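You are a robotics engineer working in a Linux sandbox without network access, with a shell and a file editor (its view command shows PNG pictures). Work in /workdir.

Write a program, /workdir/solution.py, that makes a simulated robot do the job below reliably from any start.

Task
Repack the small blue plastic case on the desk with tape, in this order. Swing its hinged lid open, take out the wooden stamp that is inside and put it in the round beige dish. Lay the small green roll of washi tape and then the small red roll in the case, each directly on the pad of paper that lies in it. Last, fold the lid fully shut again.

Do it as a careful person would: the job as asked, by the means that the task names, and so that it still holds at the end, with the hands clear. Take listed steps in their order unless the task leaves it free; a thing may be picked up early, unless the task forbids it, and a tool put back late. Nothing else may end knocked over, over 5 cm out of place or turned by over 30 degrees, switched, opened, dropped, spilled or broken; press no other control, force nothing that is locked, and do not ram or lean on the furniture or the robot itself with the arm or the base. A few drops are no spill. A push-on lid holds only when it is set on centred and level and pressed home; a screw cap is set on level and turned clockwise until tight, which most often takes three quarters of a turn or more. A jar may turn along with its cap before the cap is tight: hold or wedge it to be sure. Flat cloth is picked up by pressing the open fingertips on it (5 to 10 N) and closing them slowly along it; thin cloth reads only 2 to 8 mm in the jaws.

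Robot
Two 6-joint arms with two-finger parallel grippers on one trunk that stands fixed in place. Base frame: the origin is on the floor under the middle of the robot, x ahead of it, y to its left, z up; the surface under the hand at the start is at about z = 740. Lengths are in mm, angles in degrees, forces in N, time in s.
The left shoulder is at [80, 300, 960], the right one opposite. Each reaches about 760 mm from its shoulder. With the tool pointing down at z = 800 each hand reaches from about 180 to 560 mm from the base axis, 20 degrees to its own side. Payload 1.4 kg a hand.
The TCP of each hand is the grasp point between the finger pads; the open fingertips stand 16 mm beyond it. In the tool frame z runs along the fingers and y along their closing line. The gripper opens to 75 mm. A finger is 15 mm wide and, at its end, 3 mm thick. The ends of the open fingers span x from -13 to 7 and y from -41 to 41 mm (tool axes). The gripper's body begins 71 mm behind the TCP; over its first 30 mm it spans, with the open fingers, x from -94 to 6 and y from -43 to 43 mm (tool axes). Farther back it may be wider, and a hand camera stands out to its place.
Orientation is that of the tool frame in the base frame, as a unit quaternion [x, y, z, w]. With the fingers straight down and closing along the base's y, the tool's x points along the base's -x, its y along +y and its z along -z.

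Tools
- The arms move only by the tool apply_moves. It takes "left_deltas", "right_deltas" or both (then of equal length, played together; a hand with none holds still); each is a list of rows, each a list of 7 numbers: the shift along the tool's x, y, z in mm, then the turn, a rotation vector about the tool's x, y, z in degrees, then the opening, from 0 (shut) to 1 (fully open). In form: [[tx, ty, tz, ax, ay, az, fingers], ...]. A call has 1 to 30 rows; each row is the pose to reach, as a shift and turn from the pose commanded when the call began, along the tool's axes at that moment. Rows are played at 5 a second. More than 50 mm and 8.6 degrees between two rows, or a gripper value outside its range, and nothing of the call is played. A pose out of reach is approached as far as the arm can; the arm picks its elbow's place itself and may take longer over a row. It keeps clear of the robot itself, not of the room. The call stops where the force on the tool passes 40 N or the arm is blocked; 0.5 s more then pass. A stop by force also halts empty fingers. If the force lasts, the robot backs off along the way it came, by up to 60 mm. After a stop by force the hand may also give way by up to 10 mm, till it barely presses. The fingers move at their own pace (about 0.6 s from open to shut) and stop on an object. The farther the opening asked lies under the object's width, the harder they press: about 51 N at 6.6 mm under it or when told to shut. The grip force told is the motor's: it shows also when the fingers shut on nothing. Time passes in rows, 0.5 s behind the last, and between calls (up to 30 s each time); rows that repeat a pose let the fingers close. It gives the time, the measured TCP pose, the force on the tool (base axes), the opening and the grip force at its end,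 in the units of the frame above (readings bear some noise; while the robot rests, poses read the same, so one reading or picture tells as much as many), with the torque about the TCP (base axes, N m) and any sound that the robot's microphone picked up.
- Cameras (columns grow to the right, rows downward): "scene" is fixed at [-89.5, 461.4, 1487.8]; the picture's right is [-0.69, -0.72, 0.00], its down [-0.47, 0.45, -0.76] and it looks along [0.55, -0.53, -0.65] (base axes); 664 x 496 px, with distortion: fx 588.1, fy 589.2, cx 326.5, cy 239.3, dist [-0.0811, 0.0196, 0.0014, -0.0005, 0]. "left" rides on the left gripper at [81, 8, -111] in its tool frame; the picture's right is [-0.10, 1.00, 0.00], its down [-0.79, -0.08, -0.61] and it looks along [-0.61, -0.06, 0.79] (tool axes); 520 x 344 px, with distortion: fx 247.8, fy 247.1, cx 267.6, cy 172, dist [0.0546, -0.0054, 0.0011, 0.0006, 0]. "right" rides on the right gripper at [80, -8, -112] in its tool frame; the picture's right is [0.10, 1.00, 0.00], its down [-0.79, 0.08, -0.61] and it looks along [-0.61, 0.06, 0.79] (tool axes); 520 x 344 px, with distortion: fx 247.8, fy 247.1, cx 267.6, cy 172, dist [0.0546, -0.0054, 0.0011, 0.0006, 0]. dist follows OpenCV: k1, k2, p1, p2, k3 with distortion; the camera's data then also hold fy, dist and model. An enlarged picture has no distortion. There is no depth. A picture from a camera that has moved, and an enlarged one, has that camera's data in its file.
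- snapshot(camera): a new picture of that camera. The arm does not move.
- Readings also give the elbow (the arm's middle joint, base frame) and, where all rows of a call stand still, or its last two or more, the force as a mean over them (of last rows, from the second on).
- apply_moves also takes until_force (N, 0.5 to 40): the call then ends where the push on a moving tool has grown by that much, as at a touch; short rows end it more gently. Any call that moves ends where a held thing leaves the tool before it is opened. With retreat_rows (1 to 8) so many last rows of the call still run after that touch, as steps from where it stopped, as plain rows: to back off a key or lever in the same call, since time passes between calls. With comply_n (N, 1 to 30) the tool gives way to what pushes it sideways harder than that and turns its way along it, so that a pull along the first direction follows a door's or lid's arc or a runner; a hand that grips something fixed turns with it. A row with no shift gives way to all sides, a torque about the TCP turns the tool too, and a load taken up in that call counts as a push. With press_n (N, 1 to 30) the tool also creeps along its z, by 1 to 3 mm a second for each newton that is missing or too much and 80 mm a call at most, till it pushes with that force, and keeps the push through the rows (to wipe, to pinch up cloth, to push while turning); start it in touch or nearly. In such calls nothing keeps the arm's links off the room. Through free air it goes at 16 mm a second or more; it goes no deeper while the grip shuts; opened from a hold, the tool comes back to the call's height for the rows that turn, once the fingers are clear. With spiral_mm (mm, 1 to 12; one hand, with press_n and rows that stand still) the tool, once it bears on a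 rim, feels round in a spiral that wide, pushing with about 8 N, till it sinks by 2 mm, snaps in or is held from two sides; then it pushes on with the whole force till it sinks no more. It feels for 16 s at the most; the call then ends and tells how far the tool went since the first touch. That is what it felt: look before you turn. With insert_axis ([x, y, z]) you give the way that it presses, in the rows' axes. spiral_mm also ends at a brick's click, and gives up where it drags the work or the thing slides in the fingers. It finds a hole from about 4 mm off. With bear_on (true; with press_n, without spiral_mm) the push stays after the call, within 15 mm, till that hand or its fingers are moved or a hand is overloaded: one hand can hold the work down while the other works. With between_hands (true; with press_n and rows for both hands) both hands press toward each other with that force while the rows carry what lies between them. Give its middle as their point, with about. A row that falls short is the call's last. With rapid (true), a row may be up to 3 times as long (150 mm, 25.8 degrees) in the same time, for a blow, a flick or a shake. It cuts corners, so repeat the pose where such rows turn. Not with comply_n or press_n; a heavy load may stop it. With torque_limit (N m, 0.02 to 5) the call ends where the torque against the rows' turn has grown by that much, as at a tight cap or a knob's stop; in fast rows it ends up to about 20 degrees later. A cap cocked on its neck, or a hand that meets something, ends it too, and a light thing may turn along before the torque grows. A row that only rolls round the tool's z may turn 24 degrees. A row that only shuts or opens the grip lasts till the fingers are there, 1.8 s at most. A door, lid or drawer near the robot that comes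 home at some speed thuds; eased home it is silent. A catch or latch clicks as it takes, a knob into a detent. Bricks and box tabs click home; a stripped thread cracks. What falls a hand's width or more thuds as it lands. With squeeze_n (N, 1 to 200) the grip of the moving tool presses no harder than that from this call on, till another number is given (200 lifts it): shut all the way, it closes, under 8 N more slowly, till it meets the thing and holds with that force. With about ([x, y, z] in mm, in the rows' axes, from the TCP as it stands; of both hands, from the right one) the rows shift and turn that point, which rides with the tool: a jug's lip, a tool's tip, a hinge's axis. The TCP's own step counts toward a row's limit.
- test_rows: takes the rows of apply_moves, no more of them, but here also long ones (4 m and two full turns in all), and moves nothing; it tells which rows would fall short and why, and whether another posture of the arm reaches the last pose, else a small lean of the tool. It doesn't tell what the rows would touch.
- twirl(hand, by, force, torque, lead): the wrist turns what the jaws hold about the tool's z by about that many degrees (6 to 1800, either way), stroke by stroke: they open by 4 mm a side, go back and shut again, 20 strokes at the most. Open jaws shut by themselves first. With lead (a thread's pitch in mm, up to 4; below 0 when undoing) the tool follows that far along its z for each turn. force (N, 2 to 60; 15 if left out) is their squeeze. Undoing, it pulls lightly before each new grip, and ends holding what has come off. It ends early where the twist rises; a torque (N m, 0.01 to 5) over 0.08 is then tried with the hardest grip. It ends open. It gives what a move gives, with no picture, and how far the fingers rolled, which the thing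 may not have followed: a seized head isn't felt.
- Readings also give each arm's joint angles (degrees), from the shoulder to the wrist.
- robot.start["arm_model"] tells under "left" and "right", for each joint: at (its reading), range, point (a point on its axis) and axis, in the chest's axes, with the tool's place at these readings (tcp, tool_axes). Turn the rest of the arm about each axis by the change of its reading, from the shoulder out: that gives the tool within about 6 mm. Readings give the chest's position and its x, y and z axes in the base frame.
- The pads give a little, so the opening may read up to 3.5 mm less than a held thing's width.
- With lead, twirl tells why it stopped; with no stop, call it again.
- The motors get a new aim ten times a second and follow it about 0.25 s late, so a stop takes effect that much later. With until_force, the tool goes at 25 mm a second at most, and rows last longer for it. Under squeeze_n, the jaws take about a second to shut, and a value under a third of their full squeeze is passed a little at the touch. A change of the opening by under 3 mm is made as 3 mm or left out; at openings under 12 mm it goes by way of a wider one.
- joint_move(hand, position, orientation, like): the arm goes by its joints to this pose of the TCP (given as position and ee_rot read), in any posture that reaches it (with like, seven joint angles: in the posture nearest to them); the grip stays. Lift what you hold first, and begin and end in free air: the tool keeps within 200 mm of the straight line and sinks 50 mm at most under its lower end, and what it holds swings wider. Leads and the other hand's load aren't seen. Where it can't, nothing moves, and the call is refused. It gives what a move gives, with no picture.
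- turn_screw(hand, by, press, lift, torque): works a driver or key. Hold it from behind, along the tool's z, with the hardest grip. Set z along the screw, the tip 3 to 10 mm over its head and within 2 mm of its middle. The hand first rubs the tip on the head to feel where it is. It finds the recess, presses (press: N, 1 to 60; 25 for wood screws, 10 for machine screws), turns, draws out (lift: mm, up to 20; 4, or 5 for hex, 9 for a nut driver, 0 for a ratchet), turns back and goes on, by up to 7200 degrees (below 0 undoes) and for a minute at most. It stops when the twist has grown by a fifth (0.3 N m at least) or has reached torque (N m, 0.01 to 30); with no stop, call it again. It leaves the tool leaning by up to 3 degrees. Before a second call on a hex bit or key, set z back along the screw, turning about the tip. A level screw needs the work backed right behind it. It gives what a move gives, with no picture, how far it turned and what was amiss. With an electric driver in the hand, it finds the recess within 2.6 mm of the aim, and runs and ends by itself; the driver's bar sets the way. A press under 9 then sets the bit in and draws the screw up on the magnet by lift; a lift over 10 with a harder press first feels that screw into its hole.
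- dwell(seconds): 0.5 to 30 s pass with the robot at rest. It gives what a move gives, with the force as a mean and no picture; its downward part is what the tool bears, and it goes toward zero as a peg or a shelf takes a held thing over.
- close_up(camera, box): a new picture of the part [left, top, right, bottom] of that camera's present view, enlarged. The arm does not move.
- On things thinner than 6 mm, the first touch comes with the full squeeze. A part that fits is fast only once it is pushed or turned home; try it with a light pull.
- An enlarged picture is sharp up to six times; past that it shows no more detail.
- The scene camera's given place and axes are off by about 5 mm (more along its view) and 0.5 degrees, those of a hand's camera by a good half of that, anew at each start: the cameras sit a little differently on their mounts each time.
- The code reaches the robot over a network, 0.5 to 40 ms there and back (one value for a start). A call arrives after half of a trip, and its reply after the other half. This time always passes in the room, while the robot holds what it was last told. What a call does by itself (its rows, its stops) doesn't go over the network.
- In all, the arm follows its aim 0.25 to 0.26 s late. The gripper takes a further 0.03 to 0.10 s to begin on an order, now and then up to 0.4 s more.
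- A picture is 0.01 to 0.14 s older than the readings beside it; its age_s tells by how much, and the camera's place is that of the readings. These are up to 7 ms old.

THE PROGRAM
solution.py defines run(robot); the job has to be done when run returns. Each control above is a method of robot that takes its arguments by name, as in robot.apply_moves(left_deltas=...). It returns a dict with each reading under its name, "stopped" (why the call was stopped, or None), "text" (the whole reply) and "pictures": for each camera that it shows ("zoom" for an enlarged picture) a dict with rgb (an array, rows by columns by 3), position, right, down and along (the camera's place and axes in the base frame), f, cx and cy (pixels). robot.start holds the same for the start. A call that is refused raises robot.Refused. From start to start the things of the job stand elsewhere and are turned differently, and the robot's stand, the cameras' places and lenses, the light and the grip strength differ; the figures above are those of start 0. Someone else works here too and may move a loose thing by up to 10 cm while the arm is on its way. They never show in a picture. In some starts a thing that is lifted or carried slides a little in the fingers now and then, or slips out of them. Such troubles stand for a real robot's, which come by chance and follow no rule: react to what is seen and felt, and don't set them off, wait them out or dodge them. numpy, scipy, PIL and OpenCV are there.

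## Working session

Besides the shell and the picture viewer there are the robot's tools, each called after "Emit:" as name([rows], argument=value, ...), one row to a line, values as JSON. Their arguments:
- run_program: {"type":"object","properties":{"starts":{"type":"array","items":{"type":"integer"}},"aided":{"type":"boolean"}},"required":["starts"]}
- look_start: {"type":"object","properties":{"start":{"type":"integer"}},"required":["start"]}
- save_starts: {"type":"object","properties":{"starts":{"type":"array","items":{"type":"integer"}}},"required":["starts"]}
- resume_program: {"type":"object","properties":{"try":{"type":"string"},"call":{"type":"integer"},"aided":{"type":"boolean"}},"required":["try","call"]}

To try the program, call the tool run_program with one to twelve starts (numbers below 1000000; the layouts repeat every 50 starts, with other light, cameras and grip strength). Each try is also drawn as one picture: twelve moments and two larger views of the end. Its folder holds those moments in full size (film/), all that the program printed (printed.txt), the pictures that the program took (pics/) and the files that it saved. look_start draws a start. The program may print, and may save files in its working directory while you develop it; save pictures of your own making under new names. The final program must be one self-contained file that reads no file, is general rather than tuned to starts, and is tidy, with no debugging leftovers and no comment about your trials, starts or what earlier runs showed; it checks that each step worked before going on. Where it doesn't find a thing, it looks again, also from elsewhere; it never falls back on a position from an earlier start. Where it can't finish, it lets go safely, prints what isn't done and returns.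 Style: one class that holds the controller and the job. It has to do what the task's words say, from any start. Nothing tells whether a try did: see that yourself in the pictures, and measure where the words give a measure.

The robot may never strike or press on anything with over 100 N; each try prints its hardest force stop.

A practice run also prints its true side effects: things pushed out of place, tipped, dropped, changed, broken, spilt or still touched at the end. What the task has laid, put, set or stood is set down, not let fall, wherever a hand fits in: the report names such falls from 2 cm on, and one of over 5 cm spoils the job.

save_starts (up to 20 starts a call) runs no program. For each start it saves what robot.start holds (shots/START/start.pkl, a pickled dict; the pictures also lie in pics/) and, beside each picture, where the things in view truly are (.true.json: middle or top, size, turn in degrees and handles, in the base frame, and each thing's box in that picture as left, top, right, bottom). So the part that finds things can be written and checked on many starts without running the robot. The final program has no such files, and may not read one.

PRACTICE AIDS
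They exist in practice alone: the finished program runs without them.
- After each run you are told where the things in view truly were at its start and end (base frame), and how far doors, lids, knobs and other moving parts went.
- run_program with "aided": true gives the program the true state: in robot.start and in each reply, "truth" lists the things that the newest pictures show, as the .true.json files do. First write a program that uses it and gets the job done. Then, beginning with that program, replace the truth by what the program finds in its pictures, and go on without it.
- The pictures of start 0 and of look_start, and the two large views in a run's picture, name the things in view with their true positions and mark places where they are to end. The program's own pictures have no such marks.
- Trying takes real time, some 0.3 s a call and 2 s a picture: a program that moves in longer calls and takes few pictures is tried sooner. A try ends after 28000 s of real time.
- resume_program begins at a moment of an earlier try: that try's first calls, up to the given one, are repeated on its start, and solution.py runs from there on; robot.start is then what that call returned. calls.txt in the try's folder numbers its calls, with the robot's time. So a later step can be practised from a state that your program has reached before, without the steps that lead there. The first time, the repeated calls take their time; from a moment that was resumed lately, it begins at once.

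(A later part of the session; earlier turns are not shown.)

Emit:
run_program(starts=[320,321,322,323,324,325,326,327,328,329])

```text
start 320: the program ran to its end; ended at 318 s after 163 calls; force stops 0; side effects: none; picture: runs/084_start320/film.png
truly, at the start (base frame, mm): autumn leaves project case lid middle [509.0, 20.0, 798.0], turned to -0.0 degrees (shut 0.0, open 170.0); rubber stamp middle [510.0, 20.0, 771.0], turned -180.0 degrees; sorting dish middle [427.0, 200.0, 758.0], turned -31.0 degrees; washi tape middle [449.0, -121.0, 747.0], turned -13.0 degrees; paper pad middle [510.0, 20.0, 750.0], turned -90.0 degrees; washi tape middle [621.0, -308.0, 747.0], turned -163.0 degrees; class card middle [450.0, -380.0, 741.0], turned -180.0 degrees; sequin packet middle [586.0, 435.0, 875.0], turned 179.0 degrees; sequin packet middle [582.0, 437.0, 846.0], turned 180.0 degrees; sequin packet middle [586.0, 436.0, 817.0], turned 178.0 degrees; sequin packet middle [581.0, 443.0, 788.0], turned -179.0 degrees; basket middle [585.0, 440.0, 802.0], turned -90.0 degrees; sequin packet middle [582.0, 439.0, 759.0], turned -178.0 degrees; stapler arm middle [685.0, 289.0, 781.0], turned to -0.0 degrees (shut 0.0, open 9.0); stapler middle [685.0, 290.0, 756.0], turned -100.0 degrees; project case middle [510.0, 20.0, 768.0], turned -90.0 degrees
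truly, at the end (base frame, mm): autumn leaves project case lid middle [482.0, 21.0, 798.0], turned to -0.0 degrees (shut 0.0, open 170.0); rubber stamp middle [427.0, 201.0, 760.0], turned 169.0 degrees; sorting dish middle [429.0, 200.0, 758.0], turned -31.0 degrees; washi tape middle [467.0, 44.0, 763.0], turned -45.0 degrees; paper pad middle [494.0, 20.0, 750.0], turned -92.0 degrees; washi tape middle [504.0, -1.0, 763.0], turned -169.0 degrees; sequin packet middle [586.0, 435.0, 875.0], turned 179.0 degrees; sequin packet middle [582.0, 437.0, 846.0], turned 180.0 degrees; class card middle [450.0, -380.0, 741.0], turned -180.0 degrees; sequin packet middle [586.0, 436.0, 817.0], turned 178.0 degrees; basket middle [585.0, 440.0, 802.0], turned -90.0 degrees; sequin packet middle [581.0, 443.0, 788.0], turned -179.0 degrees; sequin packet middle [582.0, 439.0, 759.0], turned -178.0 degrees; coloured pencil middle [698.0, 164.0, 910.0], turned -176.0 degrees; stapler arm middle [685.0, 289.0, 781.0], turned to -0.0 degrees (shut 0.0, open 9.0); coloured pencil middle [696.0, 148.0, 910.0], turned -117.0 degrees
truly, parts that move: autumn leaves project case lid turns from 0 (shut) to 170 (open) degrees: -0 at the start, -0 to 105.3 on the way, -0 at the end; stapler arm turns from 0 (shut) to 9 (open) degrees: -0 at the start, -0 to -0 on the way, -0 at the end
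The case is repacked and shut.

start 321: the program ran to its end; ended at 356 s after 183 calls; force stops 0; side effects: none; picture: runs/084_start321/film.png
truly, at the start (base frame, mm): autumn leaves project case lid middle [459.0, -30.0, 798.0], turned to -0.0 degrees (shut 0.0, open 170.0); rubber stamp middle [460.0, -30.0, 771.0], turned -180.0 degrees; sorting dish middle [445.0, 192.0, 758.0], turned 19.0 degrees; washi tape middle [410.0, -317.0, 747.0], turned 44.0 degrees; paper pad middle [460.0, -30.0, 750.0], turned -90.0 degrees; washi tape middle [535.0, -160.0, 747.0], turned -89.0 degrees; sequin packet middle [536.0, 385.0, 875.0], turned 179.0 degrees; sequin packet middle [532.0, 387.0, 846.0], turned 180.0 degrees; sequin packet middle [536.0, 386.0, 817.0], turned 178.0 degrees; sequin packet middle [531.0, 393.0, 788.0], turned -179.0 degrees; basket middle [535.0, 390.0, 802.0], turned -90.0 degrees; class card middle [400.0, -430.0, 741.0], turned -180.0 degrees; sequin packet middle [532.0, 389.0, 759.0], turned -178.0 degrees; stapler arm middle [635.0, 239.0, 781.0], turned to -0.0 degrees (shut 0.0, open 9.0); stapler middle [635.0, 240.0, 756.0], turned -100.0 degrees; gel pen middle [655.0, -209.0, 979.0], turned -31.0 degrees
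truly, at the end (base frame, mm): autumn leaves project case lid middle [449.0, -32.0, 798.0], turned to -0.0 degrees (shut 0.0, open 170.0); rubber stamp middle [443.0, 196.0, 760.0], turned -177.0 degrees; sorting dish middle [446.0, 192.0, 758.0], turned 19.0 degrees; washi tape middle [435.0, -9.0, 763.0], turned 74.0 degrees; paper pad middle [461.0, -31.0, 750.0], turned -88.0 degrees; washi tape middle [476.0, -53.0, 763.0], turned -161.0 degrees; sequin packet middle [536.0, 385.0, 875.0], turned 179.0 degrees; class card middle [400.0, -430.0, 741.0], turned -180.0 degrees; sequin packet middle [532.0, 387.0, 846.0], turned 180.0 degrees; basket middle [535.0, 390.0, 802.0], turned -90.0 degrees; gel pen middle [655.0, -209.0, 979.0], turned -31.0 degrees; gel pen middle [670.0, -318.0, 1006.0], turned 180.0 degrees; gel pen middle [667.0, -240.0, 1006.0], turned -177.0 degrees; gel pen middle [670.0, -350.0, 1006.0], turned 180.0 degrees; gel pen middle [666.0, -386.0, 1006.0], turned -177.0 degrees; gel pen middle [671.0, -205.0, 1006.0], turned -180.0 degrees
truly, parts that move: autumn leaves project case lid turns from 0 (shut) to 170 (open) degrees: -0 at the start, -0 to 106.4 on the way, -0 at the end; stapler arm turns from 0 (shut) to 9 (open) degrees: -0 at the start, -0 to -0 on the way, -0 at the end
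The case is repacked and shut.

start 322: the program ran to its end; ended at 323 s after 164 calls; force stops 0; side effects: none; picture: runs/084_start322/film.png
truly, at the start (base frame, mm): autumn leaves project case lid middle [459.0, 20.0, 798.0], turned to -0.0 degrees (shut 0.0, open 170.0); rubber stamp middle [460.0, 20.0, 771.0], turned -180.0 degrees; sorting dish middle [443.0, 200.0, 758.0], turned 11.0 degrees; washi tape middle [375.0, -256.0, 747.0], turned 16.0 degrees; paper pad middle [460.0, 20.0, 750.0], turned -90.0 degrees; washi tape middle [496.0, -120.0, 747.0], turned -47.0 degrees; class card middle [400.0, -380.0, 741.0], turned -180.0 degrees; sequin packet middle [536.0, 435.0, 875.0], turned 179.0 degrees; sequin packet middle [532.0, 437.0, 846.0], turned 180.0 degrees; sequin packet middle [536.0, 436.0, 817.0], turned 178.0 degrees; basket middle [535.0, 440.0, 802.0], turned -90.0 degrees; sequin packet middle [531.0, 443.0, 788.0], turned -179.0 degrees; sequin packet middle [532.0, 439.0, 759.0], turned -178.0 degrees; stapler arm middle [635.0, 289.0, 781.0], turned to -0.0 degrees (shut 0.0, open 9.0); stapler middle [635.0, 290.0, 756.0], turned -100.0 degrees; coloured pencil middle [648.0, 164.0, 910.0], turned -176.0 degrees
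truly, at the end (base frame, mm): autumn leaves project case lid middle [453.0, 21.0, 798.0], turned to -0.0 degrees (shut 0.0, open 170.0); rubber stamp middle [380.0, 197.0, 760.0], turned 159.0 degrees; sorting dish middle [383.0, 193.0, 758.0], turned 12.0 degrees; washi tape middle [440.0, 43.0, 763.0], turned 25.0 degrees; paper pad middle [464.0, 21.0, 750.0], turned -91.0 degrees; washi tape middle [475.0, -2.0, 763.0], turned -128.0 degrees; sequin packet middle [536.0, 435.0, 875.0], turned 179.0 degrees; sequin packet middle [532.0, 437.0, 846.0], turned 180.0 degrees; class card middle [400.0, -380.0, 741.0], turned -180.0 degrees; sequin packet middle [536.0, 436.0, 817.0], turned 178.0 degrees; basket middle [535.0, 440.0, 802.0], turned -90.0 degrees; sequin packet middle [531.0, 443.0, 788.0], turned -179.0 degrees; sequin packet middle [532.0, 439.0, 759.0], turned -178.0 degrees; coloured pencil middle [648.0, 164.0, 910.0], turned -176.0 degrees; stapler arm middle [635.0, 289.0, 781.0], turned to -0.0 degrees (shut 0.0, open 9.0); gel pen middle [655.0, -159.0, 979.0], turned -31.0 degrees
truly, parts that move: autumn leaves project case lid turns from 0 (shut) to 170 (open) degrees: -0 at the start, -0 to 104.7 on the way, -0 at the end; stapler arm turns from 0 (shut) to 9 (open) degrees: -0 at the start, -0 to -0 on the way, -0 at the end
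The case is repacked and shut.

start 323: the program ran to its end; ended at 316 s after 162 calls; force stops 0; side effects: none; picture: runs/084_start323/film.png
truly, at the start (base frame, mm): autumn leaves project case lid middle [409.0, 20.0, 798.0], turned to -0.0 degrees (shut 0.0, open 170.0); rubber stamp middle [410.0, 20.0, 771.0], turned -180.0 degrees; sorting dish middle [344.0, 201.0, 758.0], turned 106.0 degrees; washi tape middle [428.0, -149.0, 747.0], turned -63.0 degrees; paper pad middle [410.0, 20.0, 750.0], turned -90.0 degrees; washi tape middle [413.0, -232.0, 747.0], turned -152.0 degrees; sequin packet middle [486.0, 435.0, 875.0], turned 179.0 degrees; sequin packet middle [482.0, 437.0, 846.0], turned 180.0 degrees; class card middle [350.0, -380.0, 741.0], turned -180.0 degrees; sequin packet middle [486.0, 436.0, 817.0], turned 178.0 degrees; basket middle [485.0, 440.0, 802.0], turned -90.0 degrees; sequin packet middle [481.0, 443.0, 788.0], turned -179.0 degrees; sequin packet middle [482.0, 439.0, 759.0], turned -178.0 degrees; stapler arm middle [585.0, 289.0, 781.0], turned to -0.0 degrees (shut 0.0, open 9.0); stapler middle [585.0, 290.0, 756.0], turned -100.0 degrees; coloured pencil middle [598.0, 164.0, 910.0], turned -176.0 degrees
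truly, at the end (base frame, mm): autumn leaves project case lid middle [405.0, 21.0, 798.0], turned to -0.0 degrees (shut 0.0, open 170.0); rubber stamp middle [341.0, 200.0, 760.0], turned 128.0 degrees; sorting dish middle [345.0, 200.0, 758.0], turned 106.0 degrees; washi tape middle [392.0, 42.0, 763.0], turned -64.0 degrees; paper pad middle [417.0, 20.0, 750.0], turned -93.0 degrees; washi tape middle [428.0, -5.0, 763.0], turned -173.0 degrees; sequin packet middle [486.0, 435.0, 875.0], turned 179.0 degrees; sequin packet middle [482.0, 437.0, 846.0], turned 180.0 degrees; sequin packet middle [486.0, 436.0, 817.0], turned 178.0 degrees; class card middle [350.0, -380.0, 741.0], turned -180.0 degrees; basket middle [485.0, 440.0, 802.0], turned -90.0 degrees; sequin packet middle [481.0, 443.0, 788.0], turned -179.0 degrees; sequin packet middle [482.0, 439.0, 759.0], turned -178.0 degrees; coloured pencil middle [598.0, 164.0, 910.0], turned -176.0 degrees; stapler arm middle [585.0, 289.0, 781.0], turned to -0.0 degrees (shut 0.0, open 9.0); coloured pencil middle [596.0, 148.0, 910.0], turned -117.0 degrees
truly, parts that move: autumn leaves project case lid turns from 0 (shut) to 170 (open) degrees: -0 at the start, -0 to 105.1 on the way, -0 at the end; stapler arm turns from 0 (shut) to 9 (open) degrees: -0 at the start, -0 to -0 on the way, -0 at the end
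The case is repacked and shut.

start 324: the program ran to its end; ended at 328 s after 172 calls; force stops 0; side effects: none; picture: runs/084_start324/film.png
truly, at the start (base frame, mm): autumn leaves project case lid middle [509.0, 20.0, 798.0], turned to -0.0 degrees (shut 0.0, open 170.0); rubber stamp middle [510.0, 20.0, 771.0], turned -180.0 degrees; sorting dish middle [422.0, 351.0, 758.0], turned 169.0 degrees; washi tape middle [438.0, -132.0, 747.0], turned 81.0 degrees; paper pad middle [510.0, 20.0, 750.0], turned -90.0 degrees; washi tape middle [515.0, -234.0, 747.0], turned -27.0 degrees; class card middle [450.0, -380.0, 741.0], turned -180.0 degrees; sequin packet middle [586.0, 435.0, 875.0], turned 179.0 degrees; sequin packet middle [582.0, 437.0, 846.0], turned 180.0 degrees; sequin packet middle [586.0, 436.0, 817.0], turned 178.0 degrees; sequin packet middle [581.0, 443.0, 788.0], turned -179.0 degrees; basket middle [585.0, 440.0, 802.0], turned -90.0 degrees; sequin packet middle [582.0, 439.0, 759.0], turned -178.0 degrees; stapler arm middle [685.0, 289.0, 781.0], turned to -0.0 degrees (shut 0.0, open 9.0); stapler middle [685.0, 290.0, 756.0], turned -100.0 degrees; project case middle [510.0, 20.0, 768.0], turned -90.0 degrees
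truly, at the end (base frame, mm): autumn leaves project case lid middle [487.0, 23.0, 798.0], turned to -0.0 degrees (shut 0.0, open 170.0); rubber stamp middle [422.0, 356.0, 760.0], turned -169.0 degrees; sorting dish middle [422.0, 353.0, 758.0], turned 170.0 degrees; washi tape middle [472.0, 46.0, 763.0], turned 81.0 degrees; paper pad middle [498.0, 23.0, 750.0], turned -92.0 degrees; washi tape middle [510.0, -2.0, 763.0], turned -48.0 degrees; sequin packet middle [586.0, 435.0, 875.0], turned 179.0 degrees; sequin packet middle [582.0, 437.0, 846.0], turned 180.0 degrees; class card middle [450.0, -380.0, 741.0], turned -180.0 degrees; sequin packet middle [586.0, 436.0, 817.0], turned 178.0 degrees; basket middle [585.0, 440.0, 802.0], turned -90.0 degrees; sequin packet middle [581.0, 443.0, 788.0], turned -179.0 degrees; sequin packet middle [582.0, 439.0, 759.0], turned -178.0 degrees; coloured pencil middle [698.0, 164.0, 910.0], turned -176.0 degrees; stapler arm middle [685.0, 289.0, 781.0], turned to -0.0 degrees (shut 0.0, open 9.0); gel pen middle [705.0, -159.0, 979.0], turned -31.0 degrees
truly, parts that move: autumn leaves project case lid turns from 0 (shut) to 170 (open) degrees: -0 at the start, -0 to 104.9 on the way, -0 at the end; stapler arm turns from 0 (shut) to 9 (open) degrees: -0 at the start, -0 to -0 on the way, -0 at the end
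Trying to lay the red roll in the case: the red roll is no longer where it was
The case is repacked and shut.

start 325: the program ran to its end; ended at 324 s after 164 calls; force stops 0; side effects: none; picture: runs/084_start325/film.png
truly, at the start (base frame, mm): autumn leaves project case lid middle [459.0, 20.0, 798.0], turned to -0.0 degrees (shut 0.0, open 170.0); rubber stamp middle [460.0, 20.0, 771.0], turned -180.0 degrees; sorting dish middle [424.0, 233.0, 758.0], turned -99.0 degrees; washi tape middle [396.0, -175.0, 747.0], turned 17.0 degrees; paper pad middle [460.0, 20.0, 750.0], turned -90.0 degrees; washi tape middle [556.0, -230.0, 747.0], turned 137.0 degrees; class card middle [400.0, -380.0, 741.0], turned -180.0 degrees; sequin packet middle [536.0, 435.0, 875.0], turned 179.0 degrees; sequin packet middle [532.0, 437.0, 846.0], turned 180.0 degrees; sequin packet middle [536.0, 436.0, 817.0], turned 178.0 degrees; basket middle [535.0, 440.0, 802.0], turned -90.0 degrees; sequin packet middle [531.0, 443.0, 788.0], turned -179.0 degrees; sequin packet middle [532.0, 439.0, 759.0], turned -178.0 degrees; stapler arm middle [635.0, 289.0, 781.0], turned to -0.0 degrees (shut 0.0, open 9.0); stapler middle [635.0, 290.0, 756.0], turned -100.0 degrees; coloured pencil middle [648.0, 164.0, 910.0], turned -176.0 degrees
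truly, at the end (base frame, mm): autumn leaves project case lid middle [451.0, 20.0, 798.0], turned to -0.0 degrees (shut 0.0, open 170.0); rubber stamp middle [425.0, 235.0, 760.0], turned 171.0 degrees; sorting dish middle [427.0, 232.0, 758.0], turned -99.0 degrees; washi tape middle [437.0, 42.0, 763.0], turned 14.0 degrees; paper pad middle [462.0, 19.0, 750.0], turned -92.0 degrees; washi tape middle [476.0, -6.0, 763.0], turned 116.0 degrees; sequin packet middle [536.0, 435.0, 875.0], turned 179.0 degrees; sequin packet middle [532.0, 437.0, 846.0], turned 180.0 degrees; class card middle [400.0, -380.0, 741.0], turned -180.0 degrees; sequin packet middle [536.0, 436.0, 817.0], turned 178.0 degrees; basket middle [535.0, 440.0, 802.0], turned -90.0 degrees; sequin packet middle [531.0, 443.0, 788.0], turned -179.0 degrees; sequin packet middle [532.0, 439.0, 759.0], turned -178.0 degrees; stapler arm middle [635.0, 289.0, 781.0], turned to -0.0 degrees (shut 0.0, open 9.0); coloured pencil middle [648.0, 164.0, 910.0], turned -176.0 degrees; gel pen middle [670.0, -268.0, 1006.0], turned 180.0 degrees
truly, parts that move: autumn leaves project case lid turns from 0 (shut) to 170 (open) degrees: -0 at the start, -0 to 106.5 on the way, -0 at the end; stapler arm turns from 0 (shut) to 9 (open) degrees: -0 at the start, -0 to -0 on the way, -0 at the end
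The case is repacked and shut.

start 326: the program ran to its end; ended at 344 s after 178 calls; force stops 0; side effects: none; picture: runs/084_start326/film.png
truly, at the start (base frame, mm): autumn leaves project case lid middle [459.0, -30.0, 798.0], turned to -0.0 degrees (shut 0.0, open 170.0); rubber stamp middle [460.0, -30.0, 771.0], turned -180.0 degrees; sorting dish middle [368.0, 204.0, 758.0], turned -87.0 degrees; washi tape middle [491.0, -215.0, 747.0], turned 29.0 degrees; paper pad middle [460.0, -30.0, 750.0], turned -90.0 degrees; washi tape middle [528.0, -305.0, 747.0], turned -160.0 degrees; sequin packet middle [536.0, 385.0, 875.0], turned 179.0 degrees; sequin packet middle [532.0, 387.0, 846.0], turned 180.0 degrees; sequin packet middle [536.0, 386.0, 817.0], turned 178.0 degrees; sequin packet middle [531.0, 393.0, 788.0], turned -179.0 degrees; basket middle [535.0, 390.0, 802.0], turned -90.0 degrees; class card middle [400.0, -430.0, 741.0], turned -180.0 degrees; sequin packet middle [532.0, 389.0, 759.0], turned -178.0 degrees; stapler arm middle [635.0, 239.0, 781.0], turned to -0.0 degrees (shut 0.0, open 9.0); stapler middle [635.0, 240.0, 756.0], turned -100.0 degrees; gel pen middle [655.0, -209.0, 979.0], turned -31.0 degrees
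truly, at the end (base frame, mm): autumn leaves project case lid middle [451.0, -30.0, 798.0], turned to -0.0 degrees (shut 0.0, open 170.0); rubber stamp middle [374.0, 206.0, 760.0], turned 162.0 degrees; sorting dish middle [371.0, 204.0, 758.0], turned -87.0 degrees; washi tape middle [433.0, -8.0, 763.0], turned 44.0 degrees; paper pad middle [462.0, -30.0, 750.0], turned -88.0 degrees; washi tape middle [476.0, -53.0, 763.0], turned -169.0 degrees; sequin packet middle [536.0, 385.0, 875.0], turned 179.0 degrees; sequin packet middle [532.0, 387.0, 846.0], turned 180.0 degrees; class card middle [400.0, -430.0, 741.0], turned -180.0 degrees; sequin packet middle [536.0, 386.0, 817.0], turned 178.0 degrees; basket middle [535.0, 390.0, 802.0], turned -90.0 degrees; sequin packet middle [531.0, 393.0, 788.0], turned -179.0 degrees; sequin packet middle [532.0, 389.0, 759.0], turned -178.0 degrees; gel pen middle [655.0, -209.0, 979.0], turned -31.0 degrees; gel pen middle [670.0, -318.0, 1006.0], turned 180.0 degrees; coloured pencil middle [648.0, 114.0, 910.0], turned -176.0 degrees
truly, parts that move: autumn leaves project case lid turns from 0 (shut) to 170 (open) degrees: -0 at the start, -0 to 106.6 on the way, -0 at the end; stapler arm turns from 0 (shut) to 9 (open) degrees: -0 at the start, -0 to -0 on the way, -0 at the end
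Trying to put the stamp in the dish: stopped in row 5 (left hand): the held thing left the tool; the commanded pose is now the measured one
The case is repacked and shut.

start 327: the program ran to its end; ended at 318 s after 167 calls; force stops 0; side effects: none; picture: runs/084_start327/film.png
truly, at the start (base frame, mm): autumn leaves project case lid middle [509.0, 70.0, 798.0], turned to -0.0 degrees (shut 0.0, open 170.0); rubber stamp middle [510.0, 70.0, 771.0], turned -180.0 degrees; sorting dish middle [454.0, 287.0, 758.0], turned -12.0 degrees; washi tape middle [446.0, -75.0, 747.0], turned 29.0 degrees; paper pad middle [510.0, 70.0, 750.0], turned -90.0 degrees; washi tape middle [494.0, -169.0, 747.0], turned -140.0 degrees; class card middle [450.0, -330.0, 741.0], turned -180.0 degrees; sequin packet middle [586.0, 485.0, 875.0], turned 179.0 degrees; sequin packet middle [582.0, 487.0, 846.0], turned 180.0 degrees; sequin packet middle [586.0, 486.0, 817.0], turned 178.0 degrees; basket middle [585.0, 490.0, 802.0], turned -90.0 degrees; sequin packet middle [581.0, 493.0, 788.0], turned -179.0 degrees; project case middle [510.0, 70.0, 768.0], turned -90.0 degrees; sequin packet middle [582.0, 489.0, 759.0], turned -178.0 degrees; stapler arm middle [685.0, 339.0, 781.0], turned to -0.0 degrees (shut 0.0, open 9.0); coloured pencil middle [698.0, 214.0, 910.0], turned -176.0 degrees
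truly, at the end (base frame, mm): autumn leaves project case lid middle [487.0, 71.0, 798.0], turned to -0.0 degrees (shut 0.0, open 170.0); rubber stamp middle [453.0, 291.0, 760.0], turned -180.0 degrees; sorting dish middle [455.0, 287.0, 758.0], turned -11.0 degrees; washi tape middle [470.0, 93.0, 763.0], turned -1.0 degrees; paper pad middle [498.0, 70.0, 750.0], turned -92.0 degrees; washi tape middle [512.0, 48.0, 763.0], turned -171.0 degrees; sequin packet middle [586.0, 485.0, 875.0], turned 179.0 degrees; sequin packet middle [582.0, 487.0, 846.0], turned 180.0 degrees; class card middle [450.0, -330.0, 741.0], turned -180.0 degrees; sequin packet middle [586.0, 486.0, 817.0], turned 178.0 degrees; basket middle [585.0, 490.0, 802.0], turned -90.0 degrees; sequin packet middle [581.0, 493.0, 788.0], turned -179.0 degrees; stapler arm middle [685.0, 339.0, 781.0], turned to -0.0 degrees (shut 0.0, open 9.0); coloured pencil middle [698.0, 214.0, 910.0], turned -176.0 degrees; coloured pencil middle [696.0, 198.0, 910.0], turned -117.0 degrees; gel pen middle [705.0, -109.0, 979.0], turned -31.0 degrees
truly, parts that move: autumn leaves project case lid turns from 0 (shut) to 170 (open) degrees: -0 at the start, -0 to 106.3 on the way, -0 at the end; stapler arm turns from 0 (shut) to 9 (open) degrees: -0 at the start, -0 to -0 on the way, -0 at the end
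The case is repacked and shut.

start 328: the program ran to its end; ended at 327 s after 166 calls; force stops 0; side effects: none; picture: runs/084_start328/film.png
truly, at the start (base frame, mm): autumn leaves project case lid middle [459.0, 70.0, 798.0], turned to -0.0 degrees (shut 0.0, open 170.0); rubber stamp middle [460.0, 70.0, 771.0], turned -180.0 degrees; sorting dish middle [376.0, 291.0, 758.0], turned 14.0 degrees; washi tape middle [506.0, -93.0, 747.0], turned -68.0 degrees; paper pad middle [460.0, 70.0, 750.0], turned -90.0 degrees; washi tape middle [531.0, -295.0, 747.0], turned -155.0 degrees; class card middle [400.0, -330.0, 741.0], turned -180.0 degrees; sequin packet middle [536.0, 485.0, 875.0], turned 179.0 degrees; sequin packet middle [532.0, 487.0, 846.0], turned 180.0 degrees; sequin packet middle [536.0, 486.0, 817.0], turned 178.0 degrees; basket middle [535.0, 490.0, 802.0], turned -90.0 degrees; sequin packet middle [531.0, 493.0, 788.0], turned -179.0 degrees; stapler arm middle [635.0, 339.0, 781.0], turned to -0.0 degrees (shut 0.0, open 9.0); sequin packet middle [532.0, 489.0, 759.0], turned -178.0 degrees; coloured pencil middle [648.0, 214.0, 910.0], turned -176.0 degrees; project case middle [460.0, 70.0, 768.0], turned -90.0 degrees
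truly, at the end (base frame, mm): autumn leaves project case lid middle [454.0, 73.0, 798.0], turned to -0.0 degrees (shut 0.0, open 170.0); rubber stamp middle [373.0, 293.0, 760.0], turned -178.0 degrees; sorting dish middle [377.0, 292.0, 758.0], turned 15.0 degrees; washi tape middle [443.0, 94.0, 763.0], turned -63.0 degrees; paper pad middle [466.0, 72.0, 750.0], turned -92.0 degrees; washi tape middle [481.0, 48.0, 763.0], turned -170.0 degrees; sequin packet middle [536.0, 485.0, 875.0], turned 179.0 degrees; class card middle [400.0, -330.0, 741.0], turned -180.0 degrees; sequin packet middle [532.0, 487.0, 846.0], turned 180.0 degrees; sequin packet middle [536.0, 486.0, 817.0], turned 178.0 degrees; basket middle [535.0, 490.0, 802.0], turned -90.0 degrees; sequin packet middle [531.0, 493.0, 788.0], turned -179.0 degrees; sequin packet middle [532.0, 489.0, 759.0], turned -178.0 degrees; gel pen middle [655.0, -109.0, 979.0], turned -31.0 degrees; gel pen middle [670.0, -218.0, 1006.0], turned 180.0 degrees; gel pen middle [667.0, -140.0, 1006.0], turned -177.0 degrees
truly, parts that move: autumn leaves project case lid turns from 0 (shut) to 170 (open) degrees: -0 at the start, -0 to 105.5 on the way, -0 at the end; stapler arm turns from 0 (shut) to 9 (open) degrees: -0 at the start, -0 to -0 on the way, -0 at the end
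The case is repacked and shut.

start 329: the program ran to its end; ended at 334 s after 175 calls; force stops 0; side effects: none; picture: runs/084_start329/film.png
truly, at the start (base frame, mm): autumn leaves project case lid middle [459.0, 20.0, 798.0], turned to -0.0 degrees (shut 0.0, open 170.0); rubber stamp middle [460.0, 20.0, 771.0], turned -180.0 degrees; sorting dish middle [475.0, 209.0, 758.0], turned 96.0 degrees; washi tape middle [346.0, -229.0, 747.0], turned 132.0 degrees; paper pad middle [460.0, 20.0, 750.0], turned -90.0 degrees; washi tape middle [524.0, -220.0, 747.0], turned 32.0 degrees; class card middle [400.0, -380.0, 741.0], turned -180.0 degrees; sequin packet middle [536.0, 435.0, 875.0], turned 179.0 degrees; sequin packet middle [532.0, 437.0, 846.0], turned 180.0 degrees; sequin packet middle [536.0, 436.0, 817.0], turned 178.0 degrees; basket middle [535.0, 440.0, 802.0], turned -90.0 degrees; sequin packet middle [531.0, 443.0, 788.0], turned -179.0 degrees; sequin packet middle [532.0, 439.0, 759.0], turned -178.0 degrees; stapler arm middle [635.0, 289.0, 781.0], turned to -0.0 degrees (shut 0.0, open 9.0); stapler middle [635.0, 290.0, 756.0], turned -100.0 degrees; coloured pencil middle [648.0, 164.0, 910.0], turned -176.0 degrees
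truly, at the end (base frame, mm): autumn leaves project case lid middle [450.0, 23.0, 798.0], turned to -0.0 degrees (shut 0.0, open 170.0); rubber stamp middle [476.0, 212.0, 760.0], turned 170.0 degrees; sorting dish middle [476.0, 209.0, 758.0], turned 96.0 degrees; washi tape middle [438.0, 46.0, 763.0], turned 116.0 degrees; paper pad middle [461.0, 23.0, 750.0], turned -92.0 degrees; washi tape middle [476.0, 3.0, 763.0], turned 11.0 degrees; sequin packet middle [536.0, 435.0, 875.0], turned 179.0 degrees; sequin packet middle [532.0, 437.0, 846.0], turned 180.0 degrees; class card middle [400.0, -380.0, 741.0], turned -180.0 degrees; sequin packet middle [536.0, 436.0, 817.0], turned 178.0 degrees; basket middle [535.0, 440.0, 802.0], turned -90.0 degrees; sequin packet middle [531.0, 443.0, 788.0], turned -179.0 degrees; sequin packet middle [532.0, 439.0, 759.0], turned -178.0 degrees; gel pen middle [655.0, -159.0, 979.0], turned -31.0 degrees; stapler arm middle [635.0, 289.0, 781.0], turned to -0.0 degrees (shut 0.0, open 9.0); coloured pencil middle [648.0, 164.0, 910.0], turned -176.0 degrees
truly, parts that move: autumn leaves project case lid turns from 0 (shut) to 170 (open) degrees: -0 at the start, -0 to 105.7 on the way, -0 at the end; stapler arm turns from 0 (shut) to 9 (open) degrees: -0 at the start, -0 to -0 on the way, -0 at the end
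Trying to lay the red roll in the case: something is in the way of setting down
The case is repacked and shut.
```

View /workdir/runs/084_start321/film.png

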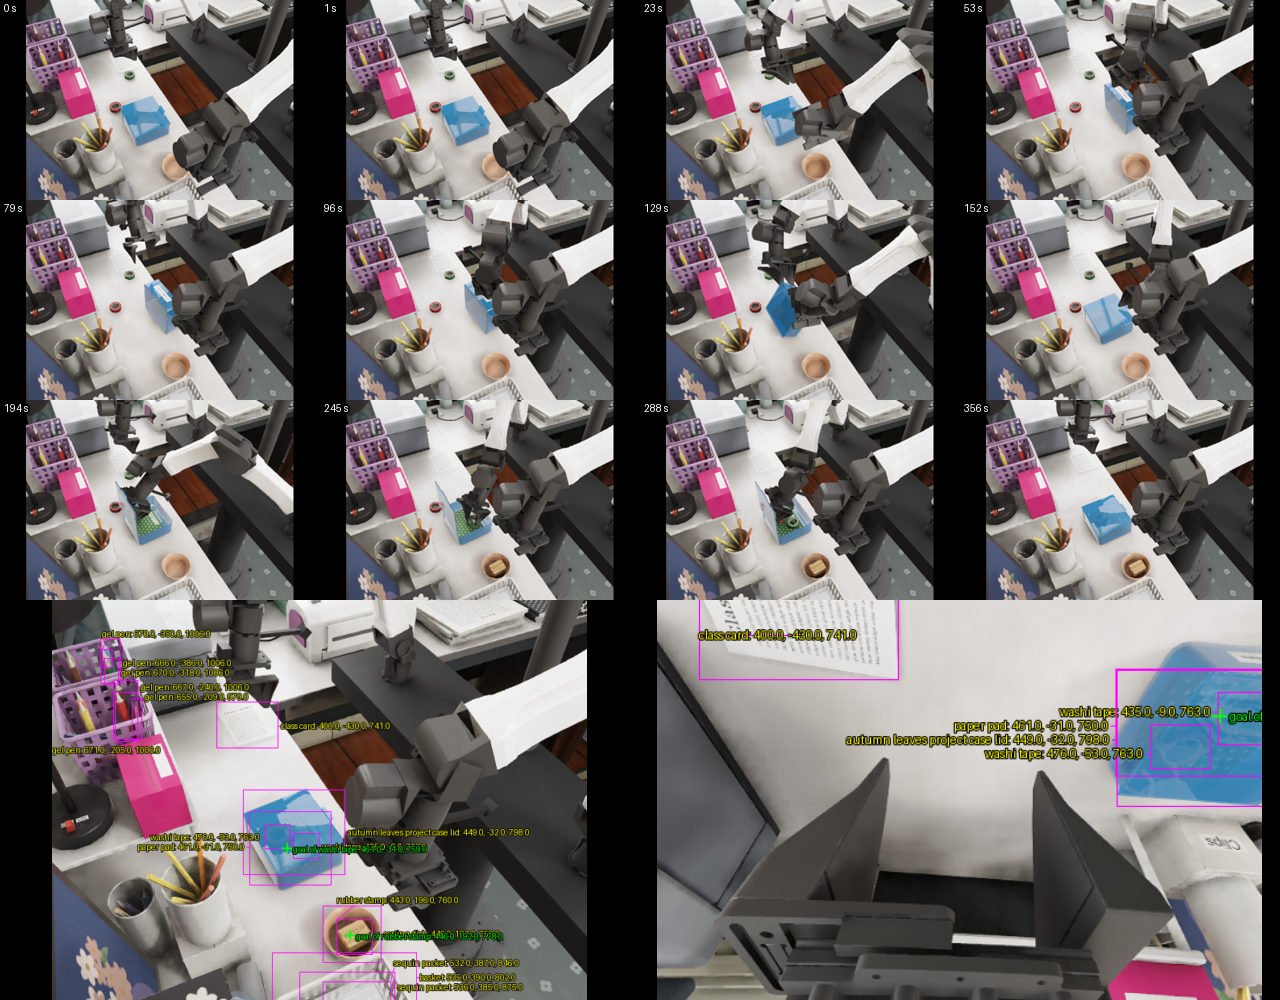

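```bash
cd /workdir && cp solution.py keep/solution_084.py && ls runs/084_start329/pics/*.png | tail -14; tail -45 runs/084_start329/calls.txt | tr '\n' ';'
```

```text
runs/084_start329/pics/129_right.png
runs/084_start329/pics/136_right.png
runs/084_start329/pics/147_right.png
runs/084_start329/pics/151_right.png
runs/084_start329/pics/153_right.png
runs/084_start329/pics/155_right.png
runs/084_start329/pics/162_right.png
runs/084_start329/pics/173_right.png
runs/084_start329/pics/183_right.png
runs/084_start329/pics/188_left.png
runs/084_start329/pics/196_left.png
runs/084_start329/pics/198_left.png
runs/084_start329/pics/204_left.png
runs/084_start329/pics/205_right.png
131 237.5 s apply_moves;132 238.8 s apply_moves;133 241.9 s apply_moves;134 247.3 s apply_moves;135 247.3 s snapshot;136 250.2 s apply_moves;137 251.1 s apply_moves;138 252.0 s apply_moves;139 253.4 s apply_moves;140 254.7 s apply_moves;141 256.4 s apply_moves;142 257.6 s apply_moves;143 259.7 s apply_moves;144 261.2 s apply_moves;145 261.2 s snapshot;146 263.9 s apply_moves;147 265.2 s apply_moves;148 266.5 s apply_moves;149 268.3 s apply_moves;150 270.0 s apply_moves;151 271.5 s apply_moves;152 272.7 s apply_moves;153 276.4 s apply_moves;154 276.4 s snapshot;155 281.7 s apply_moves;156 283.3 s apply_moves;157 287.0 s apply_moves;158 287.0 s snapshot;159 292.1 s apply_moves;160 294.0 s apply_moves;161 296.4 s apply_moves;162 301.1 s apply_moves;163 303.9 s apply_moves;164 308.6 s apply_moves;165 308.6 s snapshot;166 312.7 s apply_moves;167 312.8 s snapshot;168 316.4 s apply_moves;169 318.1 s apply_moves;170 319.8 s apply_moves;171 322.6 s apply_moves;172 322.6 s snapshot;173 324.7 s snapshot;174 330.3 s apply_moves;175 334.1 s apply_moves;
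```

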